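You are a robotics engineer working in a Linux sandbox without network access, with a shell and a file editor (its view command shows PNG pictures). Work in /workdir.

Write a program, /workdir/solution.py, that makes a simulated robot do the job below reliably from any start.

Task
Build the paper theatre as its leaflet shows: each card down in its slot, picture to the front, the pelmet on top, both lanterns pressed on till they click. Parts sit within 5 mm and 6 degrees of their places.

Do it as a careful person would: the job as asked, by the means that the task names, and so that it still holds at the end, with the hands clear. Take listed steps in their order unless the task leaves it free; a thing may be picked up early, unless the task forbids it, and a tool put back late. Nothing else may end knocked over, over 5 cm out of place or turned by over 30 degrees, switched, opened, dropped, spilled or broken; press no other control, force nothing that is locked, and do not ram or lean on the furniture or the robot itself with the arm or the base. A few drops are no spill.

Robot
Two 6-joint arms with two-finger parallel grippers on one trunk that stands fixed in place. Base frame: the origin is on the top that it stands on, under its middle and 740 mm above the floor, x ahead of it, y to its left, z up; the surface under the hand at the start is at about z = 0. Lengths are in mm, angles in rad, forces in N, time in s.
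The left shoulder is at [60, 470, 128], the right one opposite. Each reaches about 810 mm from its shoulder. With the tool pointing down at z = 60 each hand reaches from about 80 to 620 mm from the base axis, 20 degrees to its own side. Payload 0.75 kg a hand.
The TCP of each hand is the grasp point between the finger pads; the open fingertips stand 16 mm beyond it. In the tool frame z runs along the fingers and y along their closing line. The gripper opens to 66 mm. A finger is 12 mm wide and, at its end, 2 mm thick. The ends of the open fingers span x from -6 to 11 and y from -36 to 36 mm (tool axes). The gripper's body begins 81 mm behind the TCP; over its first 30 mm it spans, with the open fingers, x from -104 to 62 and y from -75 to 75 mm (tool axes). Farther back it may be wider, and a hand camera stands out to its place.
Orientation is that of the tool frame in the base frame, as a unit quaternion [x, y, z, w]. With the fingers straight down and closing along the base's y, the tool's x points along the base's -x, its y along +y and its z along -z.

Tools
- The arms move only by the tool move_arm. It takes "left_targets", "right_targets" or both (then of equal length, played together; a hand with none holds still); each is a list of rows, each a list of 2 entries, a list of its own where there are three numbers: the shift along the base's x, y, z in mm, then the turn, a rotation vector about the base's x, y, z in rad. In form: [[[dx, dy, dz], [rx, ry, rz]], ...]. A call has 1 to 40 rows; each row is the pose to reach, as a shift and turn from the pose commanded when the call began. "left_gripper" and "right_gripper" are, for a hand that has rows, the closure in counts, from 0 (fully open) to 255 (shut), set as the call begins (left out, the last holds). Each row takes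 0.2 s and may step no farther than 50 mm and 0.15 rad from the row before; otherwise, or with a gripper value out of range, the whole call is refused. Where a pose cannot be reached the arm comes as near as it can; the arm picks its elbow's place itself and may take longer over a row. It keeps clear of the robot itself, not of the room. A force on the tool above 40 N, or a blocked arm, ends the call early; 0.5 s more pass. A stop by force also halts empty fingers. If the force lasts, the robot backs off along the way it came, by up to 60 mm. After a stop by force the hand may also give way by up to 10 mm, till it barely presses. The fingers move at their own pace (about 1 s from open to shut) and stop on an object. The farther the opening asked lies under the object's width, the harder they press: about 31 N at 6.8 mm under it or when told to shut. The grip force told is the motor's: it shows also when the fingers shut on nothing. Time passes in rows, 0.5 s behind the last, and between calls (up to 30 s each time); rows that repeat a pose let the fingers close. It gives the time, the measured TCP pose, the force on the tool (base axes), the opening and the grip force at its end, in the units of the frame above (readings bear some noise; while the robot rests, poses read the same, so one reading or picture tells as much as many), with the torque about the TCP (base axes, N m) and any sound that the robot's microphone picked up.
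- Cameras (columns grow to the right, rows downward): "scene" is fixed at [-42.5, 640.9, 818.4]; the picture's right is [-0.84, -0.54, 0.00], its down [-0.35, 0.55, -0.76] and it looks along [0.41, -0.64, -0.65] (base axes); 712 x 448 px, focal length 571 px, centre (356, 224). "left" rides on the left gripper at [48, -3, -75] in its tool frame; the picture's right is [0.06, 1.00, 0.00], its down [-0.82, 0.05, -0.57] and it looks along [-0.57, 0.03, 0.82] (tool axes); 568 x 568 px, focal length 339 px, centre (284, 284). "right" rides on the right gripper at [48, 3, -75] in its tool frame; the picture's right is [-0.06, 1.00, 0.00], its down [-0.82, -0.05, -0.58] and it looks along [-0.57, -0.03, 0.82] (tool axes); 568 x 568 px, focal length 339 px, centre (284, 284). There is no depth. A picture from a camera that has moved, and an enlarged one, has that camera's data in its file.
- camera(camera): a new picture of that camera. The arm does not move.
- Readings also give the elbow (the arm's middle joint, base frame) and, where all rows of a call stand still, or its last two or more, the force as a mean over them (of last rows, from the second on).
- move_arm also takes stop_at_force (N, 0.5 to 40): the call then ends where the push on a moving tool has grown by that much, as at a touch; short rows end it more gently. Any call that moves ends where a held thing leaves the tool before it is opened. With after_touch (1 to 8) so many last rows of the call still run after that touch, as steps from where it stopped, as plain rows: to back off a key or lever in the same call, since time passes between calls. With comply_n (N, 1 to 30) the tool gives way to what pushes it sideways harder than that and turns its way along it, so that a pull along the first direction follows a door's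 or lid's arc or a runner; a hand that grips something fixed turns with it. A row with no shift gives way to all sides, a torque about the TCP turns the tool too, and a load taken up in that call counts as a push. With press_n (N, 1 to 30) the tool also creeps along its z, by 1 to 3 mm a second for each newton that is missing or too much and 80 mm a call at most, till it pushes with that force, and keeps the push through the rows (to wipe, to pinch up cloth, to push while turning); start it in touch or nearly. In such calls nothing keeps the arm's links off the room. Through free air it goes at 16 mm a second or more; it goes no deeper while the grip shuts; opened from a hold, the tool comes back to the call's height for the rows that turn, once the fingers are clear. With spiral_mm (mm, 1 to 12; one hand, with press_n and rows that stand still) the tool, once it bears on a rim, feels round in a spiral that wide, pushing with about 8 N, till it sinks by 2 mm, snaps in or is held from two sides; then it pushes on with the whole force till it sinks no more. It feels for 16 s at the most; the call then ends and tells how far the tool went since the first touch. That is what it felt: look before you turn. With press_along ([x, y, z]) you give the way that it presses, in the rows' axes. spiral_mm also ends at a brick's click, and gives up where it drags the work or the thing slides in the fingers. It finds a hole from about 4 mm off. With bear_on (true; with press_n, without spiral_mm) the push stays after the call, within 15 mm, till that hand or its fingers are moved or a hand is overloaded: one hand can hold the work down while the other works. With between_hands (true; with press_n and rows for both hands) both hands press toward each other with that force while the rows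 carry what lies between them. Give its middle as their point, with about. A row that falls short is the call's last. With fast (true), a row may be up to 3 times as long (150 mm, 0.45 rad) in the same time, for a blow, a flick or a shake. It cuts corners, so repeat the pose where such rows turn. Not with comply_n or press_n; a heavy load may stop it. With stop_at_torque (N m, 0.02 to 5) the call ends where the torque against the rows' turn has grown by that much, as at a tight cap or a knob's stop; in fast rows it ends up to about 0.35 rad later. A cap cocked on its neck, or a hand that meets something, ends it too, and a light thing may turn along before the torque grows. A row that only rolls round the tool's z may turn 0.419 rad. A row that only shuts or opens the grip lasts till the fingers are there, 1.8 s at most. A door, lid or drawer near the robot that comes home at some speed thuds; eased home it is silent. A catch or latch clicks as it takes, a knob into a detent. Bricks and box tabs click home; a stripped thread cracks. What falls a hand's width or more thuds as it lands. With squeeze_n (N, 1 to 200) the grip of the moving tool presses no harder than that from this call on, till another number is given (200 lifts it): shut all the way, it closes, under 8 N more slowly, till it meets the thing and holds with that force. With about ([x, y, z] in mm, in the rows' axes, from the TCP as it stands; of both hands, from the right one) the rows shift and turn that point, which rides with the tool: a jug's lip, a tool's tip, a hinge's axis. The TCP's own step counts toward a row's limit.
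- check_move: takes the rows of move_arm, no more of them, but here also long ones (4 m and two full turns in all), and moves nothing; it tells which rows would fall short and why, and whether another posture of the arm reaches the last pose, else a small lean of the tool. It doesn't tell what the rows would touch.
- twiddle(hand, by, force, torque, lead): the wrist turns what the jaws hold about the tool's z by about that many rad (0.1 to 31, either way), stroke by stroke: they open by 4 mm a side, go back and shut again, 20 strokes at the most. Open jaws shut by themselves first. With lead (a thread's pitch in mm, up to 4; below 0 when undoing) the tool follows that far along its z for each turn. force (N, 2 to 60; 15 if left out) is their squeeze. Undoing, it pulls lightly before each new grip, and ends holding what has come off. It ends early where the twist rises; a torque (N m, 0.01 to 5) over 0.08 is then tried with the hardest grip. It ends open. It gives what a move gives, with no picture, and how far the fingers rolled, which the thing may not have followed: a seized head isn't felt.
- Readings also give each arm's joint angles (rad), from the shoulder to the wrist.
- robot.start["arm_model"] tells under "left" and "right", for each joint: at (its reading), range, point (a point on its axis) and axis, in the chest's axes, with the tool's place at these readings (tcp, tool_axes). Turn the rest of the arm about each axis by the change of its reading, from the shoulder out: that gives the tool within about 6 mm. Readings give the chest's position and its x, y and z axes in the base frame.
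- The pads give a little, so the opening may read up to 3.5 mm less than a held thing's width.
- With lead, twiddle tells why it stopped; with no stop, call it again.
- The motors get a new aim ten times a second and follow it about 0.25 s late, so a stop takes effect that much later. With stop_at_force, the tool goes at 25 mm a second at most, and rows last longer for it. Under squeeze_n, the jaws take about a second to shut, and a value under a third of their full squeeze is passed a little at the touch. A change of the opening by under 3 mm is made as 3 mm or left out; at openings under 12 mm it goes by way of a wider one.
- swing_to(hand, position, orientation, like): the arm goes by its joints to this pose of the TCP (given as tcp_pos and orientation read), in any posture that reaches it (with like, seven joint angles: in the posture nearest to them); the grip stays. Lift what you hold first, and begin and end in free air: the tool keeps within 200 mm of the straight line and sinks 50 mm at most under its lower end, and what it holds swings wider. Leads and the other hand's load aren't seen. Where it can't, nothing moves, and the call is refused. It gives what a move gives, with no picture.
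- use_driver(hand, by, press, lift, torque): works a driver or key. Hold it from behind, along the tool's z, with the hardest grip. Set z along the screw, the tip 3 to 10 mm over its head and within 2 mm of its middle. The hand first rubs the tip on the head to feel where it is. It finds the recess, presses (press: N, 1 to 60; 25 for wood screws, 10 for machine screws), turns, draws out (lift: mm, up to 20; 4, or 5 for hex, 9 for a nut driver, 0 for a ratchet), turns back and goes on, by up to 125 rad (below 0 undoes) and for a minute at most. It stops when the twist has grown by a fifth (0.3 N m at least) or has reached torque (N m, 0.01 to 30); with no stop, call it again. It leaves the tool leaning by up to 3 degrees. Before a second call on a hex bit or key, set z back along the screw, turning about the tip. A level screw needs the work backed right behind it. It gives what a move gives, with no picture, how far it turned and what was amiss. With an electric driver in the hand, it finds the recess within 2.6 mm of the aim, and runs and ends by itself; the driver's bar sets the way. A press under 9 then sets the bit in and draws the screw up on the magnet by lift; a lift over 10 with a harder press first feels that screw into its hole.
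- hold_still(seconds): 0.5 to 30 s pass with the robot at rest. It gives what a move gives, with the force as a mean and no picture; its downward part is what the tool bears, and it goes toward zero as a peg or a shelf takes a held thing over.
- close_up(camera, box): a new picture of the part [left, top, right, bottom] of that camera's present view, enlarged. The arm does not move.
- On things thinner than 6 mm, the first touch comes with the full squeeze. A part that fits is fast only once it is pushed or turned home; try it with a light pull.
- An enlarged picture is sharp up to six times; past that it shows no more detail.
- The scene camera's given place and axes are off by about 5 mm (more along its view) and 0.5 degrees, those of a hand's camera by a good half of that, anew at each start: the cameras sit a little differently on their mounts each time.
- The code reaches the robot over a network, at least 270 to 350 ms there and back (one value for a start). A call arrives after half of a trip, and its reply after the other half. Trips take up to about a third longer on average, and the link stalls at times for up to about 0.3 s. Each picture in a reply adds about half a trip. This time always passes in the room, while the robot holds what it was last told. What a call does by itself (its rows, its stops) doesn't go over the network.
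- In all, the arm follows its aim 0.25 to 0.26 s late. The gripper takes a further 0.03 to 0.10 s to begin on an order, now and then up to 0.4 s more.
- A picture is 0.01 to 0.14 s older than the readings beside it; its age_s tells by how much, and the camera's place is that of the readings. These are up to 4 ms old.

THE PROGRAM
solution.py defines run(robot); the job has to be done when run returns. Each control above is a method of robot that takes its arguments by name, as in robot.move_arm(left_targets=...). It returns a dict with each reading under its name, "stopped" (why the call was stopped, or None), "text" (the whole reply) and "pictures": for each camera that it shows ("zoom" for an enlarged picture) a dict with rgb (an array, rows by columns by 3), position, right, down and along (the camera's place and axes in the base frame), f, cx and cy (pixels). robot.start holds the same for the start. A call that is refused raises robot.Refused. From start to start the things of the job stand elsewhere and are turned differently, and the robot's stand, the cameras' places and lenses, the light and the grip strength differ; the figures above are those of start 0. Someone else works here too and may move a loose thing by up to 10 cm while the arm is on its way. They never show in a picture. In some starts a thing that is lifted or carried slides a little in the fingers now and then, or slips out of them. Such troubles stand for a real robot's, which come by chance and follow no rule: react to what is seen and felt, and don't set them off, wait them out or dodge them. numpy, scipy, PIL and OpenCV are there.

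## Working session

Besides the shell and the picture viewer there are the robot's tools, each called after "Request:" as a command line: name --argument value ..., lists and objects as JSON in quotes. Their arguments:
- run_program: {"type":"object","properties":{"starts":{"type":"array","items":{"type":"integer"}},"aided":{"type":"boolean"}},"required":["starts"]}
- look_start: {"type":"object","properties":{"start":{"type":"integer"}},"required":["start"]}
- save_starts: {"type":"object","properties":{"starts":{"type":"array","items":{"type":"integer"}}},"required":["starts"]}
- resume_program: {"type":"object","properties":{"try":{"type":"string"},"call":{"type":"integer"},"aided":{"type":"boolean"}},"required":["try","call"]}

Start 0 reads:
clock: 0.0
left_tcp_pos: [395.4, 470.0, 204.2]
left_orientation: [0.002, 1.0, 0.001, -0.005]
left_contact_force: [0.8, 0.2, -0.7]
left_moment: [-0.01, -0.04, 0.0]
left_gripper_width: 65.9
left_gripper_force: 0.0
left_joint angles: [0.002, -0.068, 0.0, 1.731, -0.002, 1.491, -0.003]
left_elbow: [98.9, 470.0, 430.9]
right_tcp_pos: [288.1, -388.2, 308.6]
right_orientation: [-0.001, 1.0, -0.001, -0.004]
right_contact_force: [0.1, -0.2, 0.4]
right_moment: [-0.01, 0.05, -0.01]
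right_gripper_width: 65.9
right_gripper_force: 0.1
right_joint angles: [0.342, -0.347, 0.0, 1.656, 0.0, 1.841, 0.34]
right_elbow: [16.9, -486.1, 430.1]
chest position: [0.1, 0.1, 128.0]
chest axes: [[1.0, 0.0004, 0.0], [-0.0004, 1.0, 0.0], [0.0, 0.0, 1.0]]
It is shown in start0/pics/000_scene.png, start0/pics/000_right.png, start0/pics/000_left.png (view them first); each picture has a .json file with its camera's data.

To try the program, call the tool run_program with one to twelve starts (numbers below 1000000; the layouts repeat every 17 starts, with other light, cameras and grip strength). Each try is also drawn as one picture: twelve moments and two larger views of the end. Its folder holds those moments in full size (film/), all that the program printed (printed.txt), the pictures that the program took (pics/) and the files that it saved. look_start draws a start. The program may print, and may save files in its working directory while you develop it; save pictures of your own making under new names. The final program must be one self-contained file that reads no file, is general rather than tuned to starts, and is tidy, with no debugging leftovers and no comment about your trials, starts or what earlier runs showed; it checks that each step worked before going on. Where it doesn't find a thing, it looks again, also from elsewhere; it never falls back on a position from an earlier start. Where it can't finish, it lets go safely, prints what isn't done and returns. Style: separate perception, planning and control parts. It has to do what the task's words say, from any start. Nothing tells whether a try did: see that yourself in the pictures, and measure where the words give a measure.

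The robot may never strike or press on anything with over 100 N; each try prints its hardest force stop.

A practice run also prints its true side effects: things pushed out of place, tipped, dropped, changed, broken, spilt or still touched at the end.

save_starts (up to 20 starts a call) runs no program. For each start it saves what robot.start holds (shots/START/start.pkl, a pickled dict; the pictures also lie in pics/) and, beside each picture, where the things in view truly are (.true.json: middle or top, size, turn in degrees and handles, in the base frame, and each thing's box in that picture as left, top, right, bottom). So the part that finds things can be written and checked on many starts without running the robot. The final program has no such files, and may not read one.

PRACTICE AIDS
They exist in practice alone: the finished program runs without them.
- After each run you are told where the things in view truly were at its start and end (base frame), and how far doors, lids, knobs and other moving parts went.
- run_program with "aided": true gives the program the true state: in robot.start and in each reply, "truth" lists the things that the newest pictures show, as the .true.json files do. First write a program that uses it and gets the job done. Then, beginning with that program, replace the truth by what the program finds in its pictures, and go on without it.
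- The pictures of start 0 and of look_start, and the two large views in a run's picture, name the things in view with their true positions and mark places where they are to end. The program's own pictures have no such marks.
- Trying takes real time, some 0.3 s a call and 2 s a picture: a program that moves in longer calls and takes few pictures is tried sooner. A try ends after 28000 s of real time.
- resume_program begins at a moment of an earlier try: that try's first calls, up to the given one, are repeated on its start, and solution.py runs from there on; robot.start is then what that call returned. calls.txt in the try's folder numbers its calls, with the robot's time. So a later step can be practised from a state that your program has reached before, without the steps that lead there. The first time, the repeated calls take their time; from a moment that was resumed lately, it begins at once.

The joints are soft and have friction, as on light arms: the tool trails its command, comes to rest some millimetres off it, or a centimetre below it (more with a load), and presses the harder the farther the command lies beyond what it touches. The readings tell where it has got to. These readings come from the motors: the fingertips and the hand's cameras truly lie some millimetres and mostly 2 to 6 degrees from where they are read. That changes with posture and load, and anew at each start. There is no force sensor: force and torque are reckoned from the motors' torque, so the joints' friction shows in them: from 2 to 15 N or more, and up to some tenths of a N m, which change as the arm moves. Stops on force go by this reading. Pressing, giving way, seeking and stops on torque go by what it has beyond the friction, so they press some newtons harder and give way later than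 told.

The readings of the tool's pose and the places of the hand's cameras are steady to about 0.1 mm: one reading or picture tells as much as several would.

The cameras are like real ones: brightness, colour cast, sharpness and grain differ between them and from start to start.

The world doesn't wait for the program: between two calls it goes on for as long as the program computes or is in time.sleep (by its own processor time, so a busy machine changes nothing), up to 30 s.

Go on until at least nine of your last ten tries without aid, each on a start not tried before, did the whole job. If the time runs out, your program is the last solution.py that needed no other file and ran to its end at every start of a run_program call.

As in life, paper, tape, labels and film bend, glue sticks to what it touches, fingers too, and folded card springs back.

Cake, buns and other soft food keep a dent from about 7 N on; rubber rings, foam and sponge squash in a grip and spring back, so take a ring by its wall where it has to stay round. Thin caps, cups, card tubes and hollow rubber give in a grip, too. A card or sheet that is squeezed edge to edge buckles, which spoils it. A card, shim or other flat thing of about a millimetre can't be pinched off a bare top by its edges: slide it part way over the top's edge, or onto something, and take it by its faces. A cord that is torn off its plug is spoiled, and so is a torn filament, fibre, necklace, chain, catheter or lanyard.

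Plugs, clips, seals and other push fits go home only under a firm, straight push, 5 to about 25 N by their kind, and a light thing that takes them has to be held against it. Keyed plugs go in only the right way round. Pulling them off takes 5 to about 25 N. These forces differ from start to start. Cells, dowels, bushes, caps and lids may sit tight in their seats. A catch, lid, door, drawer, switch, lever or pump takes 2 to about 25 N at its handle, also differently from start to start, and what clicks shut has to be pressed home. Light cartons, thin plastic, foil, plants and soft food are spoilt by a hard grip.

```bash
cd /workdir && ls -laR . | head -50 && cat start0/pics/*.json; nproc; free -g; python3 -c "import cv2, scipy, numpy; print(cv2.__version__, scipy.__version__, numpy.__version__)"; pip list 2>/dev/null
```

```text
.:
total 16
drwxr-xr-x  4 agent agent 4096 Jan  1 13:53 .
drwxr-xr-x 22 root  root  4096 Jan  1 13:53 ..
drwxr-xr-x  2 agent agent 4096 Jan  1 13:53 pics
drwxr-xr-x  3 agent agent 4096 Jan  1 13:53 start0

./pics:
total 8
drwxr-xr-x 2 agent agent 4096 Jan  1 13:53 .
drwxr-xr-x 4 agent agent 4096 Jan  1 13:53 ..

./start0:
total 12
drwxr-xr-x 3 agent agent 4096 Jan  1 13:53 .
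drwxr-xr-x 4 agent agent 4096 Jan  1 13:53 ..
drwxr-xr-x 2 agent agent 4096 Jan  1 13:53 pics

./start0/pics:
total 1452
drwxr-xr-x 2 agent agent   4096 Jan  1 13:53 .
drwxr-xr-x 3 agent agent   4096 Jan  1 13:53 ..
-rw-r--r-- 1 agent agent    195 Jan  1  1970 000_left.json
-rw-r--r-- 1 agent agent 429513 Jan  1  1970 000_left.png
-rw-r--r-- 1 agent agent    197 Jan  1  1970 000_right.json
-rw-r--r-- 1 agent agent 478825 Jan  1  1970 000_right.png
-rw-r--r-- 1 agent agent    193 Jan  1  1970 000_scene.json
-rw-r--r-- 1 agent agent 554910 Jan  1  1970 000_scene.png
{"position": [348.8, 466.7, 279.6], "right": [-0.0566, 0.9983, 0.0016], "down": [0.8226, 0.0458, 0.5667], "along": [0.5658, 0.0333, -0.8239], "f": 339.4, "cx": 284.0, "cy": 284.0, "age_s": 0.044}{"position": [240.2, -386.1, 384.0], "right": [0.0573, 0.9984, -0.0036], "down": [0.8205, -0.045, 0.5697], "along": [0.5687, -0.0356, -0.8218], "f": 339.4, "cx": 284.0, "cy": 284.0, "age_s": 0.044}{"position": [-42.5, 640.9, 818.4], "right": [-0.8391, -0.544, 0.0], "down": [-0.3549, 0.5473, -0.758], "along": [0.4124, -0.636, -0.6523], "f": 571.0, "cx": 356.0, "cy": 224.0, "age_s": 0.066}2
               total        used        free      shared  buff/cache   available
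Mem:               3           0           3           0           0           3
Swap:              0           0           0
4.12.0 1.16.1 2.3.5
```

View /workdir/start0/pics/000_scene.png

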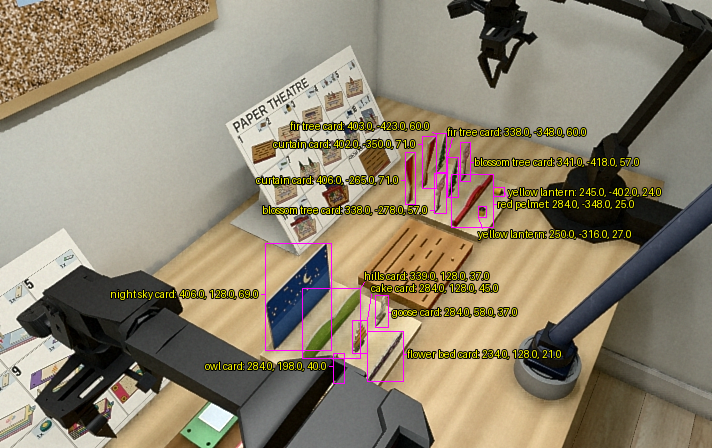

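View /workdir/start0/pics/000_right.png

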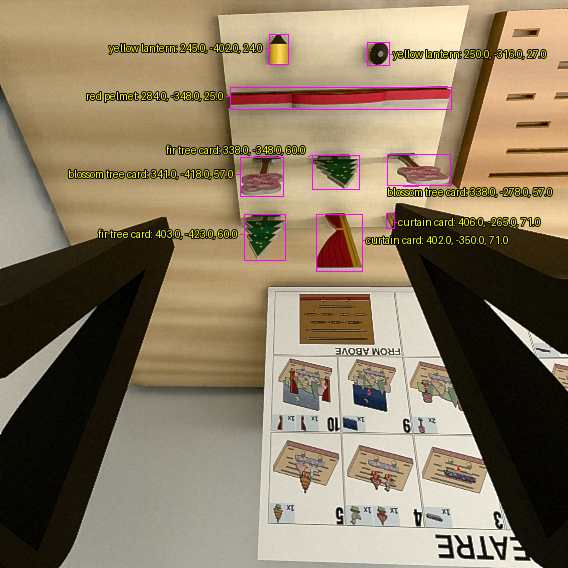

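View /workdir/start0/pics/000_left.png

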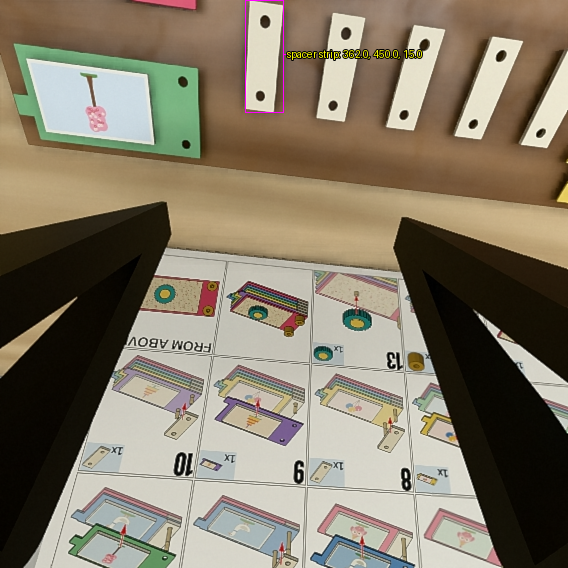

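Request:
save_starts --starts '[0,1,2,3,4,5,6,7,8,9,10,11,12,13,14,15,16]'

```text
shots/0: start.pkl, pics/000_scene.true.json, pics/000_right.true.json, pics/000_left.true.json
shots/1: start.pkl, pics/000_scene.true.json, pics/000_right.true.json, pics/000_left.true.json
shots/2: start.pkl, pics/000_scene.true.json, pics/000_right.true.json, pics/000_left.true.json
shots/3: start.pkl, pics/000_scene.true.json, pics/000_right.true.json, pics/000_left.true.json
shots/4: start.pkl, pics/000_scene.true.json, pics/000_right.true.json, pics/000_left.true.json
shots/5: start.pkl, pics/000_scene.true.json, pics/000_right.true.json, pics/000_left.true.json
shots/6: start.pkl, pics/000_scene.true.json, pics/000_right.true.json, pics/000_left.true.json
shots/7: start.pkl, pics/000_scene.true.json, pics/000_right.true.json, pics/000_left.true.json
shots/8: start.pkl, pics/000_scene.true.json, pics/000_right.true.json, pics/000_left.true.json
shots/9: start.pkl, pics/000_scene.true.json, pics/000_right.true.json, pics/000_left.true.json
shots/10: start.pkl, pics/000_scene.true.json, pics/000_right.true.json, pics/000_left.true.json
shots/11: start.pkl, pics/000_scene.true.json, pics/000_right.true.json, pics/000_left.true.json
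shots/12: start.pkl, pics/000_scene.true.json, pics/000_right.true.json, pics/000_left.true.json
shots/13: start.pkl, pics/000_scene.true.json, pics/000_right.true.json, pics/000_left.true.json
shots/14: start.pkl, pics/000_scene.true.json, pics/000_right.true.json, pics/000_left.true.json
shots/15: start.pkl, pics/000_scene.true.json, pics/000_right.true.json, pics/000_left.true.json
shots/16: start.pkl, pics/000_scene.true.json, pics/000_right.true.json, pics/000_left.true.json
```

Request:
look_start --start 1

```text
clock: 0.0
left_tcp_pos: [290.2, 1.3, 213.7]
left_orientation: [0.001, 1.0, 0.007, -0.003]
left_contact_force: [-0.3, 0.8, -0.9]
left_moment: [-0.02, -0.03, 0.02]
left_gripper_width: 65.9
left_gripper_force: 0.1
left_joint angles: [1.115, 0.717, 0.0, 0.518, 0.0, 1.922, 1.112]
left_elbow: [167.1, 253.2, 315.0]
right_tcp_pos: [299.9, -380.0, 341.4]
right_orientation: [-0.001, 1.0, -0.001, -0.004]
right_contact_force: [0.5, -0.4, 0.5]
right_moment: [0.03, -0.03, 0.04]
right_gripper_width: 65.9
right_gripper_force: 0.1
right_joint angles: [0.358, -0.269, 0.0, 1.47, 0.002, 1.948, 0.356]
right_elbow: [39.9, -478.1, 433.0]
chest position: [0.1, 0.0, 128.0]
chest axes: [[1.0, 0.0004, 0.0], [-0.0004, 1.0, 0.0], [0.0, 0.0, 1.0]]
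pictures: runs/002_start1/pics/000_scene.png, runs/002_start1/pics/000_right.png, runs/002_start1/pics/000_left.png
```

```bash
cd /workdir && ls shots/0 shots/0/pics; cat shots/0/pics/000_scene.true.json; echo; cat shots/0/pics/000_right.true.json; echo; cat shots/0/pics/000_left.true.json; python3 -c "
import pickle
s=pickle.load(open('shots/0/start.pkl','rb'))
for k,v in s.items():
    if k=='pictures':
        print({c:{kk:(vv.shape if hasattr(vv,'shape') and kk=='rgb' else vv) for kk,vv in p.items()} for c,p in v.items()})
    else: print(k,v)
"
```

```text
shots/0:
pics
start.pkl

shots/0/pics:
000_left.json
000_left.png
000_left.true.json
000_right.json
000_right.png
000_right.true.json
000_scene.json
000_scene.png
000_scene.true.json
{"time_s": 0.0, "things": [{"name": "flower bed card", "centre": [234.0, 128.0, 21.0], "size": [114.0, 3.0, 33.0], "yaw": -90.0, "tilt": 0, "foot_top_z": [4.0, 37.0], "box": [367, 331, 403, 381]}, {"name": "goose card", "centre": [284.0, 58.0, 37.0], "size": [39.0, 3.0, 65.0], "yaw": -90.0, "tilt": 0, "foot_top_z": [4.0, 70.0], "box": [375, 295, 388, 327]}, {"name": "owl card", "centre": [284.0, 198.0, 40.0], "size": [39.0, 3.0, 72.0], "yaw": -90.0, "tilt": 0, "foot_top_z": [4.0, 76.0], "box": [333, 353, 344, 383]}, {"name": "cake card", "centre": [284.0, 128.0, 45.0], "size": [42.0, 3.0, 82.0], "yaw": -90.0, "tilt": 0, "foot_top_z": [4.0, 86.0], "box": [352, 320, 367, 353]}, {"name": "hills card", "centre": [339.0, 128.0, 37.0], "size": [170.0, 3.0, 67.0], "yaw": -90.0, "tilt": 0, "foot_top_z": [4.0, 71.0], "box": [302, 288, 360, 358]}, {"name": "night sky card", "centre": [406.0, 128.0, 69.0], "size": [168.0, 3.0, 130.0], "yaw": -90.0, "tilt": 2, "foot_top_z": [4.0, 134.0], "box": [265, 243, 331, 350]}, {"name": "blossom tree card",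 "centre": [338.0, -278.0, 57.0], "size": [38.0, 3.0, 106.0], "yaw": -90.0, "tilt": 2, "foot_top_z": [4.0, 110.0], "box": [434, 173, 446, 213]}, {"name": "blossom tree card", "centre": [341.0, -418.0, 57.0], "size": [38.0, 3.0, 106.0], "yaw": -90.0, "tilt": 2, "foot_top_z": [4.0, 110.0], "box": [460, 142, 470, 181]}, {"name": "fir tree card", "centre": [338.0, -348.0, 60.0], "size": [45.0, 3.0, 112.0], "yaw": -90.0, "tilt": 2, "foot_top_z": [4.0, 116.0], "box": [447, 157, 458, 197]}, {"name": "fir tree card", "centre": [403.0, -423.0, 60.0], "size": [45.0, 3.0, 112.0], "yaw": -90.0, "tilt": 2, "foot_top_z": [4.0, 116.0], "box": [436, 133, 446, 172]}, {"name": "curtain card", "centre": [402.0, -350.0, 71.0], "size": [38.0, 3.0, 134.0], "yaw": -90.0, "tilt": 2, "foot_top_z": [4.0, 138.0], "box": [422, 136, 436, 188]}, {"name": "curtain card", "centre": [406.0, -265.0, 71.0], "size": [38.0, 3.0, 134.0], "yaw": -90.0, "tilt": 2, "foot_top_z": [4.0, 138.0], "box": [405, 152, 415, 204]}, {"name": "red pelmet", "centre": [284.0, -348.0, 25.0], "size": [200.0, 11.0, 42.0], "yaw": -90.0, "tilt": 0, "foot_top_z": [4.0, 46.0], "box": [451, 174, 493, 227]}, {"name": "yellow lantern", "centre": [250.0, -316.0, 27.0], "size": [16.0, 16.0, 21.0], "yaw": -82.0, "tilt": 0, "foot_top_z": [16.0, 37.0], "box": [478, 206, 486, 217]}, {"name": "yellow lantern", "centre": [245.0, -402.0, 24.0], "size": [16.0, 16.0, 21.0], "yaw": 172.0, "tilt": 90, "foot_top_z": [16.0, 32.0], "box": [493, 187, 504, 196]}, {"name": "spacer strip", "centre": [362.0, 450.0, 15.0], "size": [20.0, 58.0, 4.0], "yaw": -90.0, "tilt": 0, "foot_top_z": [13.0, 17.0]}]}
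{"time_s": 0.0, "things": [{"name": "flower bed card", "centre": [234.0, 128.0, 21.0], "size": [114.0, 3.0, 33.0], "yaw": -90.0, "tilt": 0, "foot_top_z": [4.0, 37.0]}, {"name": "goose card", "centre": [284.0, 58.0, 37.0], "size": [39.0, 3.0, 65.0], "yaw": -90.0, "tilt": 0, "foot_top_z": [4.0, 70.0]}, {"name": "owl card", "centre": [284.0, 198.0, 40.0], "size": [39.0, 3.0, 72.0], "yaw": -90.0, "tilt": 0, "foot_top_z": [4.0, 76.0]}, {"name": "cake card", "centre": [284.0, 128.0, 45.0], "size": [42.0, 3.0, 82.0], "yaw": -90.0, "tilt": 0, "foot_top_z": [4.0, 86.0]}, {"name": "hills card", "centre": [339.0, 128.0, 37.0], "size": [170.0, 3.0, 67.0], "yaw": -90.0, "tilt": 0, "foot_top_z": [4.0, 71.0]}, {"name": "night sky card", "centre": [406.0, 128.0, 69.0], "size": [168.0, 3.0, 130.0], "yaw": -90.0, "tilt": 2, "foot_top_z": [4.0, 134.0]}, {"name": "blossom tree card", "centre": [338.0, -278.0, 57.0], "size": [38.0, 3.0, 106.0], "yaw": -90.0, "tilt": 2, "foot_top_z": [4.0, 110.0], "box": [387, 154, 450, 185]}, {"name": "blossom tree card", "centre": [341.0, -418.0, 57.0], "size": [38.0, 3.0, 106.0], "yaw": -90.0, "tilt": 2, "foot_top_z": [4.0, 110.0], "box": [240, 157, 283, 196]}, {"name": "fir tree card", "centre": [338.0, -348.0, 60.0], "size": [45.0, 3.0, 112.0], "yaw": -90.0, "tilt": 2, "foot_top_z": [4.0, 116.0], "box": [312, 155, 359, 189]}, {"name": "fir tree card", "centre": [403.0, -423.0, 60.0], "size": [45.0, 3.0, 112.0], "yaw": -90.0, "tilt": 2, "foot_top_z": [4.0, 116.0], "box": [244, 214, 285, 260]}, {"name": "curtain card", "centre": [402.0, -350.0, 71.0], "size": [38.0, 3.0, 134.0], "yaw": -90.0, "tilt": 2, "foot_top_z": [4.0, 138.0], "box": [316, 214, 362, 271]}, {"name": "curtain card", "centre": [406.0, -265.0, 71.0], "size": [38.0, 3.0, 134.0], "yaw": -90.0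, "tilt": 2, "foot_top_z": [4.0, 138.0], "box": [386, 213, 394, 228]}, {"name": "red pelmet", "centre": [284.0, -348.0, 25.0], "size": [200.0, 11.0, 42.0], "yaw": -90.0, "tilt": 0, "foot_top_z": [4.0, 46.0], "box": [230, 87, 451, 109]}, {"name": "yellow lantern", "centre": [250.0, -316.0, 27.0], "size": [16.0, 16.0, 21.0], "yaw": -82.0, "tilt": 0, "foot_top_z": [16.0, 37.0], "box": [367, 42, 389, 65]}, {"name": "yellow lantern", "centre": [245.0, -402.0, 24.0], "size": [16.0, 16.0, 21.0], "yaw": 172.0, "tilt": 90, "foot_top_z": [16.0, 32.0], "box": [269, 34, 288, 64]}, {"name": "spacer strip", "centre": [362.0, 450.0, 15.0], "size": [20.0, 58.0, 4.0], "yaw": -90.0, "tilt": 0, "foot_top_z": [13.0, 17.0]}]}
{"time_s": 0.0, "things": [{"name": "flower bed card", "centre": [234.0, 128.0, 21.0], "size": [114.0, 3.0, 33.0], "yaw": -90.0, "tilt": 0, "foot_top_z": [4.0, 37.0]}, {"name": "goose card", "centre": [284.0, 58.0, 37.0], "size": [39.0, 3.0, 65.0], "yaw": -90.0, "tilt": 0, "foot_top_z": [4.0, 70.0]}, {"name": "owl card", "centre": [284.0, 198.0, 40.0], "size": [39.0, 3.0, 72.0], "yaw": -90.0, "tilt": 0, "foot_top_z": [4.0, 76.0]}, {"name": "cake card", "centre": [284.0, 128.0, 45.0], "size": [42.0, 3.0, 82.0], "yaw": -90.0, "tilt": 0, "foot_top_z": [4.0, 86.0]}, {"name": "hills card", "centre": [339.0, 128.0, 37.0], "size": [170.0, 3.0, 67.0], "yaw": -90.0, "tilt": 0, "foot_top_z": [4.0, 71.0]}, {"name": "night sky card", "centre": [406.0, 128.0, 69.0], "size": [168.0, 3.0, 130.0], "yaw": -90.0, "tilt": 2, "foot_top_z": [4.0, 134.0]}, {"name": "blossom tree card", "centre": [338.0, -278.0, 57.0], "size": [38.0, 3.0, 106.0], "yaw": -90.0, "tilt": 2, "foot_top_z": [4.0, 110.0]}, {"name": "blossom tree card", "centre": [341.0, -418.0, 57.0], "size": [38.0, 3.0, 106.0], "yaw":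 -90.0, "tilt": 2, "foot_top_z": [4.0, 110.0]}, {"name": "fir tree card", "centre": [338.0, -348.0, 60.0], "size": [45.0, 3.0, 112.0], "yaw": -90.0, "tilt": 2, "foot_top_z": [4.0, 116.0]}, {"name": "fir tree card", "centre": [403.0, -423.0, 60.0], "size": [45.0, 3.0, 112.0], "yaw": -90.0, "tilt": 2, "foot_top_z": [4.0, 116.0]}, {"name": "curtain card", "centre": [402.0, -350.0, 71.0], "size": [38.0, 3.0, 134.0], "yaw": -90.0, "tilt": 2, "foot_top_z": [4.0, 138.0]}, {"name": "curtain card", "centre": [406.0, -265.0, 71.0], "size": [38.0, 3.0, 134.0], "yaw": -90.0, "tilt": 2, "foot_top_z": [4.0, 138.0]}, {"name": "red pelmet", "centre": [284.0, -348.0, 25.0], "size": [200.0, 11.0, 42.0], "yaw": -90.0, "tilt": 0, "foot_top_z": [4.0, 46.0]}, {"name": "yellow lantern", "centre": [250.0, -316.0, 27.0], "size": [16.0, 16.0, 21.0], "yaw": -82.0, "tilt": 0, "foot_top_z": [16.0, 37.0]}, {"name": "yellow lantern", "centre": [245.0, -402.0, 24.0], "size": [16.0, 16.0, 21.0], "yaw": 172.0, "tilt": 90, "foot_top_z": [16.0, 32.0]}, {"name": "spacer strip", "centre": [362.0, 450.0, 15.0], "size": [20.0, 58.0, 4.0], "yaw": -90.0, "tilt": 0, "foot_top_z": [13.0, 17.0], "box": [245, 0, 283, 112]}]}stopped None
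text clock: 0.0
left_tcp_pos: [395.4, 470.0, 204.2]
left_orientation: [0.002, 1.0, 0.001, -0.005]
left_contact_force: [0.8, 0.2, -0.7]
left_moment: [-0.01, -0.04, 0.0]
left_gripper_width: 65.9
left_gripper_force: 0.0
left_joint angles: [0.002, -0.068, 0.0, 1.731, -0.002, 1.491, -0.003]
left_elbow: [98.9, 470.0, 430.9]
right_tcp_pos: [288.1, -388.2, 308.6]
right_orientation: [-0.001, 1.0, -0.001, -0.004]
right_contact_force: [0.1, -0.2, 0.4]
right_moment: [-0.01, 0.05, -0.01]
right_gripper_width: 65.9
right_gripper_force: 0.1
right_joint angles: [0.342, -0.347, 0.0, 1.656, 0.0, 1.841, 0.34]
right_elbow: [16.9, -486.1, 430.1]
chest position: [0.1, 0.1, 128.0]
chest axes: [[1.0, 0.0004, 0.0], [-0.0004, 1.0, 0.0], [0.0, 0.0, 1.0]]
clock 0.0
left_tcp_pos [395.4, 470.0, 204.2]
left_orientation [0.002, 1.0, 0.001, -0.005]
left_contact_force [0.8, 0.2, -0.7]
left_moment [-0.01, -0.04, 0.0]
left_gripper_width 65.9
left_gripper_force 0.0
left_joint angles [0.002, -0.068, 0.0, 1.731, -0.002, 1.491, -0.003]
left_elbow [98.9, 470.0, 430.9]
right_tcp_pos [288.1, -388.2, 308.6]
right_orientation [-0.001, 1.0, -0.001, -0.004]
right_contact_force [0.1, -0.2, 0.4]
right_moment [-0.01, 0.05, -0.01]
right_gripper_width 65.9
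right_gripper_force 0.1
right_joint angles [0.342, -0.347, 0.0, 1.656, 0.0, 1.841, 0.34]
right_elbow [16.9, -486.1, 430.1]
chest position [0.1, 0.1, 128.0]
chest axes [[1.0, 0.0004, 0.0], [-0.0004, 1.0, 0.0], [0.0, 0.0, 1.0]]
{'scene': {'position': array([-42.5, 640.9, 818.4]), 'right': array([-0.8391, -0.544 ,  0.    ]), 'down': array([-0.3549,  0.5473, -0.758 ]), 'along': array([ 0.4124, -0.636 , -0.6523]), 'f': 571.0, 'cx': 356.0, 'cy': 224.0, 'age_s': 0.066, 'rgb': (448, 712, 3)}, 'right': {'position': array([ 240.2, -386.1,  384. ]), 'right': array([ 0.0573,  0.9984, -0.0036]), 'down': array([ 0.8205, -0.045 ,  0.5697]), 'along': array([ 0.5687, -0.0356, -0.8218]), 'f': 339.4, 'cx': 284.0, 'cy': 284.0, 'age_s': 0.044, 'rgb': (568, 568, 3)}, 'left': {'position': array([348.8, 466.7, 279.6]), 'right': array([-0.0566,  0.9983,  0.0016]), 'down': array([0.8226, 0.0458, 0.5667]), 'along': array([ 0.5658,  0.0333, -0.8239]), 'f': 339.4, 'cx': 284.0, 'cy': 284.0, 'age_s': 0.044, 'rgb': (568, 568, 3)}}
arm_model {'left': {'at': [0.00157, -0.06754, 0.0, 1.73067, -0.00244, 1.48981, -0.00367], 'range': [[-3.05433, 3.05433], [-1.81514, 1.22173], [0.0, 0.0], [0.03491, 3.10669], [-3.05433, 3.05433], [-1.8326, 2.19911], [-3.05433, 3.05433]], 'point': [[60.0, 470.0, -48.0], [60.0, 470.0, 0.0], [60.0, 470.0, 0.0], [99.2, 469.9, 303.4], [298.3, 469.6, 284.9], [397.9, 469.5, 275.7], [396.7, 469.7, 171.0]], 'axis': [[0.0, 0.0, -1.0], [0.0016, 1.0, 0.0], [0.0, 0.0, 0.0], [0.0016, 1.0, 0.0], [-0.9957, 0.0016, 0.0922], [0.0018, 1.0, 0.0025], [0.0114, -0.0025, 0.9999]], 'slides': [False, False, False, False, False, False, False], 'tcp': [395.7, 470.0, 76.0], 'tool_axes': [[-0.9999, 0.0046, 0.0106], [0.0046, 1.0, 0.0025], [-0.0106, 0.0025, -0.9999]]}, 'right': {'at': [0.34278, -0.34767, 0.0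, 1.65597, 0.00052, 1.84115, 0.34104], 'range': [[-3.05433, 3.05433], [-1.81514, 1.22173], [0.0, 0.0], [0.03491, 3.10669], [-3.05433, 3.05433], [-1.8326, 2.19911], [-3.05433, 3.05433]], 'point': [[60.0, -470.0, -48.0], [60.0, -470.0, 0.0], [60.0, -470.0, 0.0], [16.5, -485.5, 302.4], [198.4, -420.6, 354.3], [289.3, -388.1, 380.2], [288.5, -388.4, 275.5]], 'axis': [[0.0, 0.0, 1.0], [-0.3362, 0.9418, 0.0], [0.0, 0.0, 0.0], [-0.3362, 0.9418, 0.0], [0.9095, 0.3247, 0.2595], [-0.3363, 0.9417, 0.0006], [-0.0076, -0.0021, -1.0]], 'slides': [False, False, False, False, False, False, False], 'tcp': [287.9, -388.6, 180.5], 'tool_axes': [[-1.0, -0.0012, 0.0068], [-0.0012, 1.0, -0.0021], [-0.0068, -0.0021, -1.0]]}}
```

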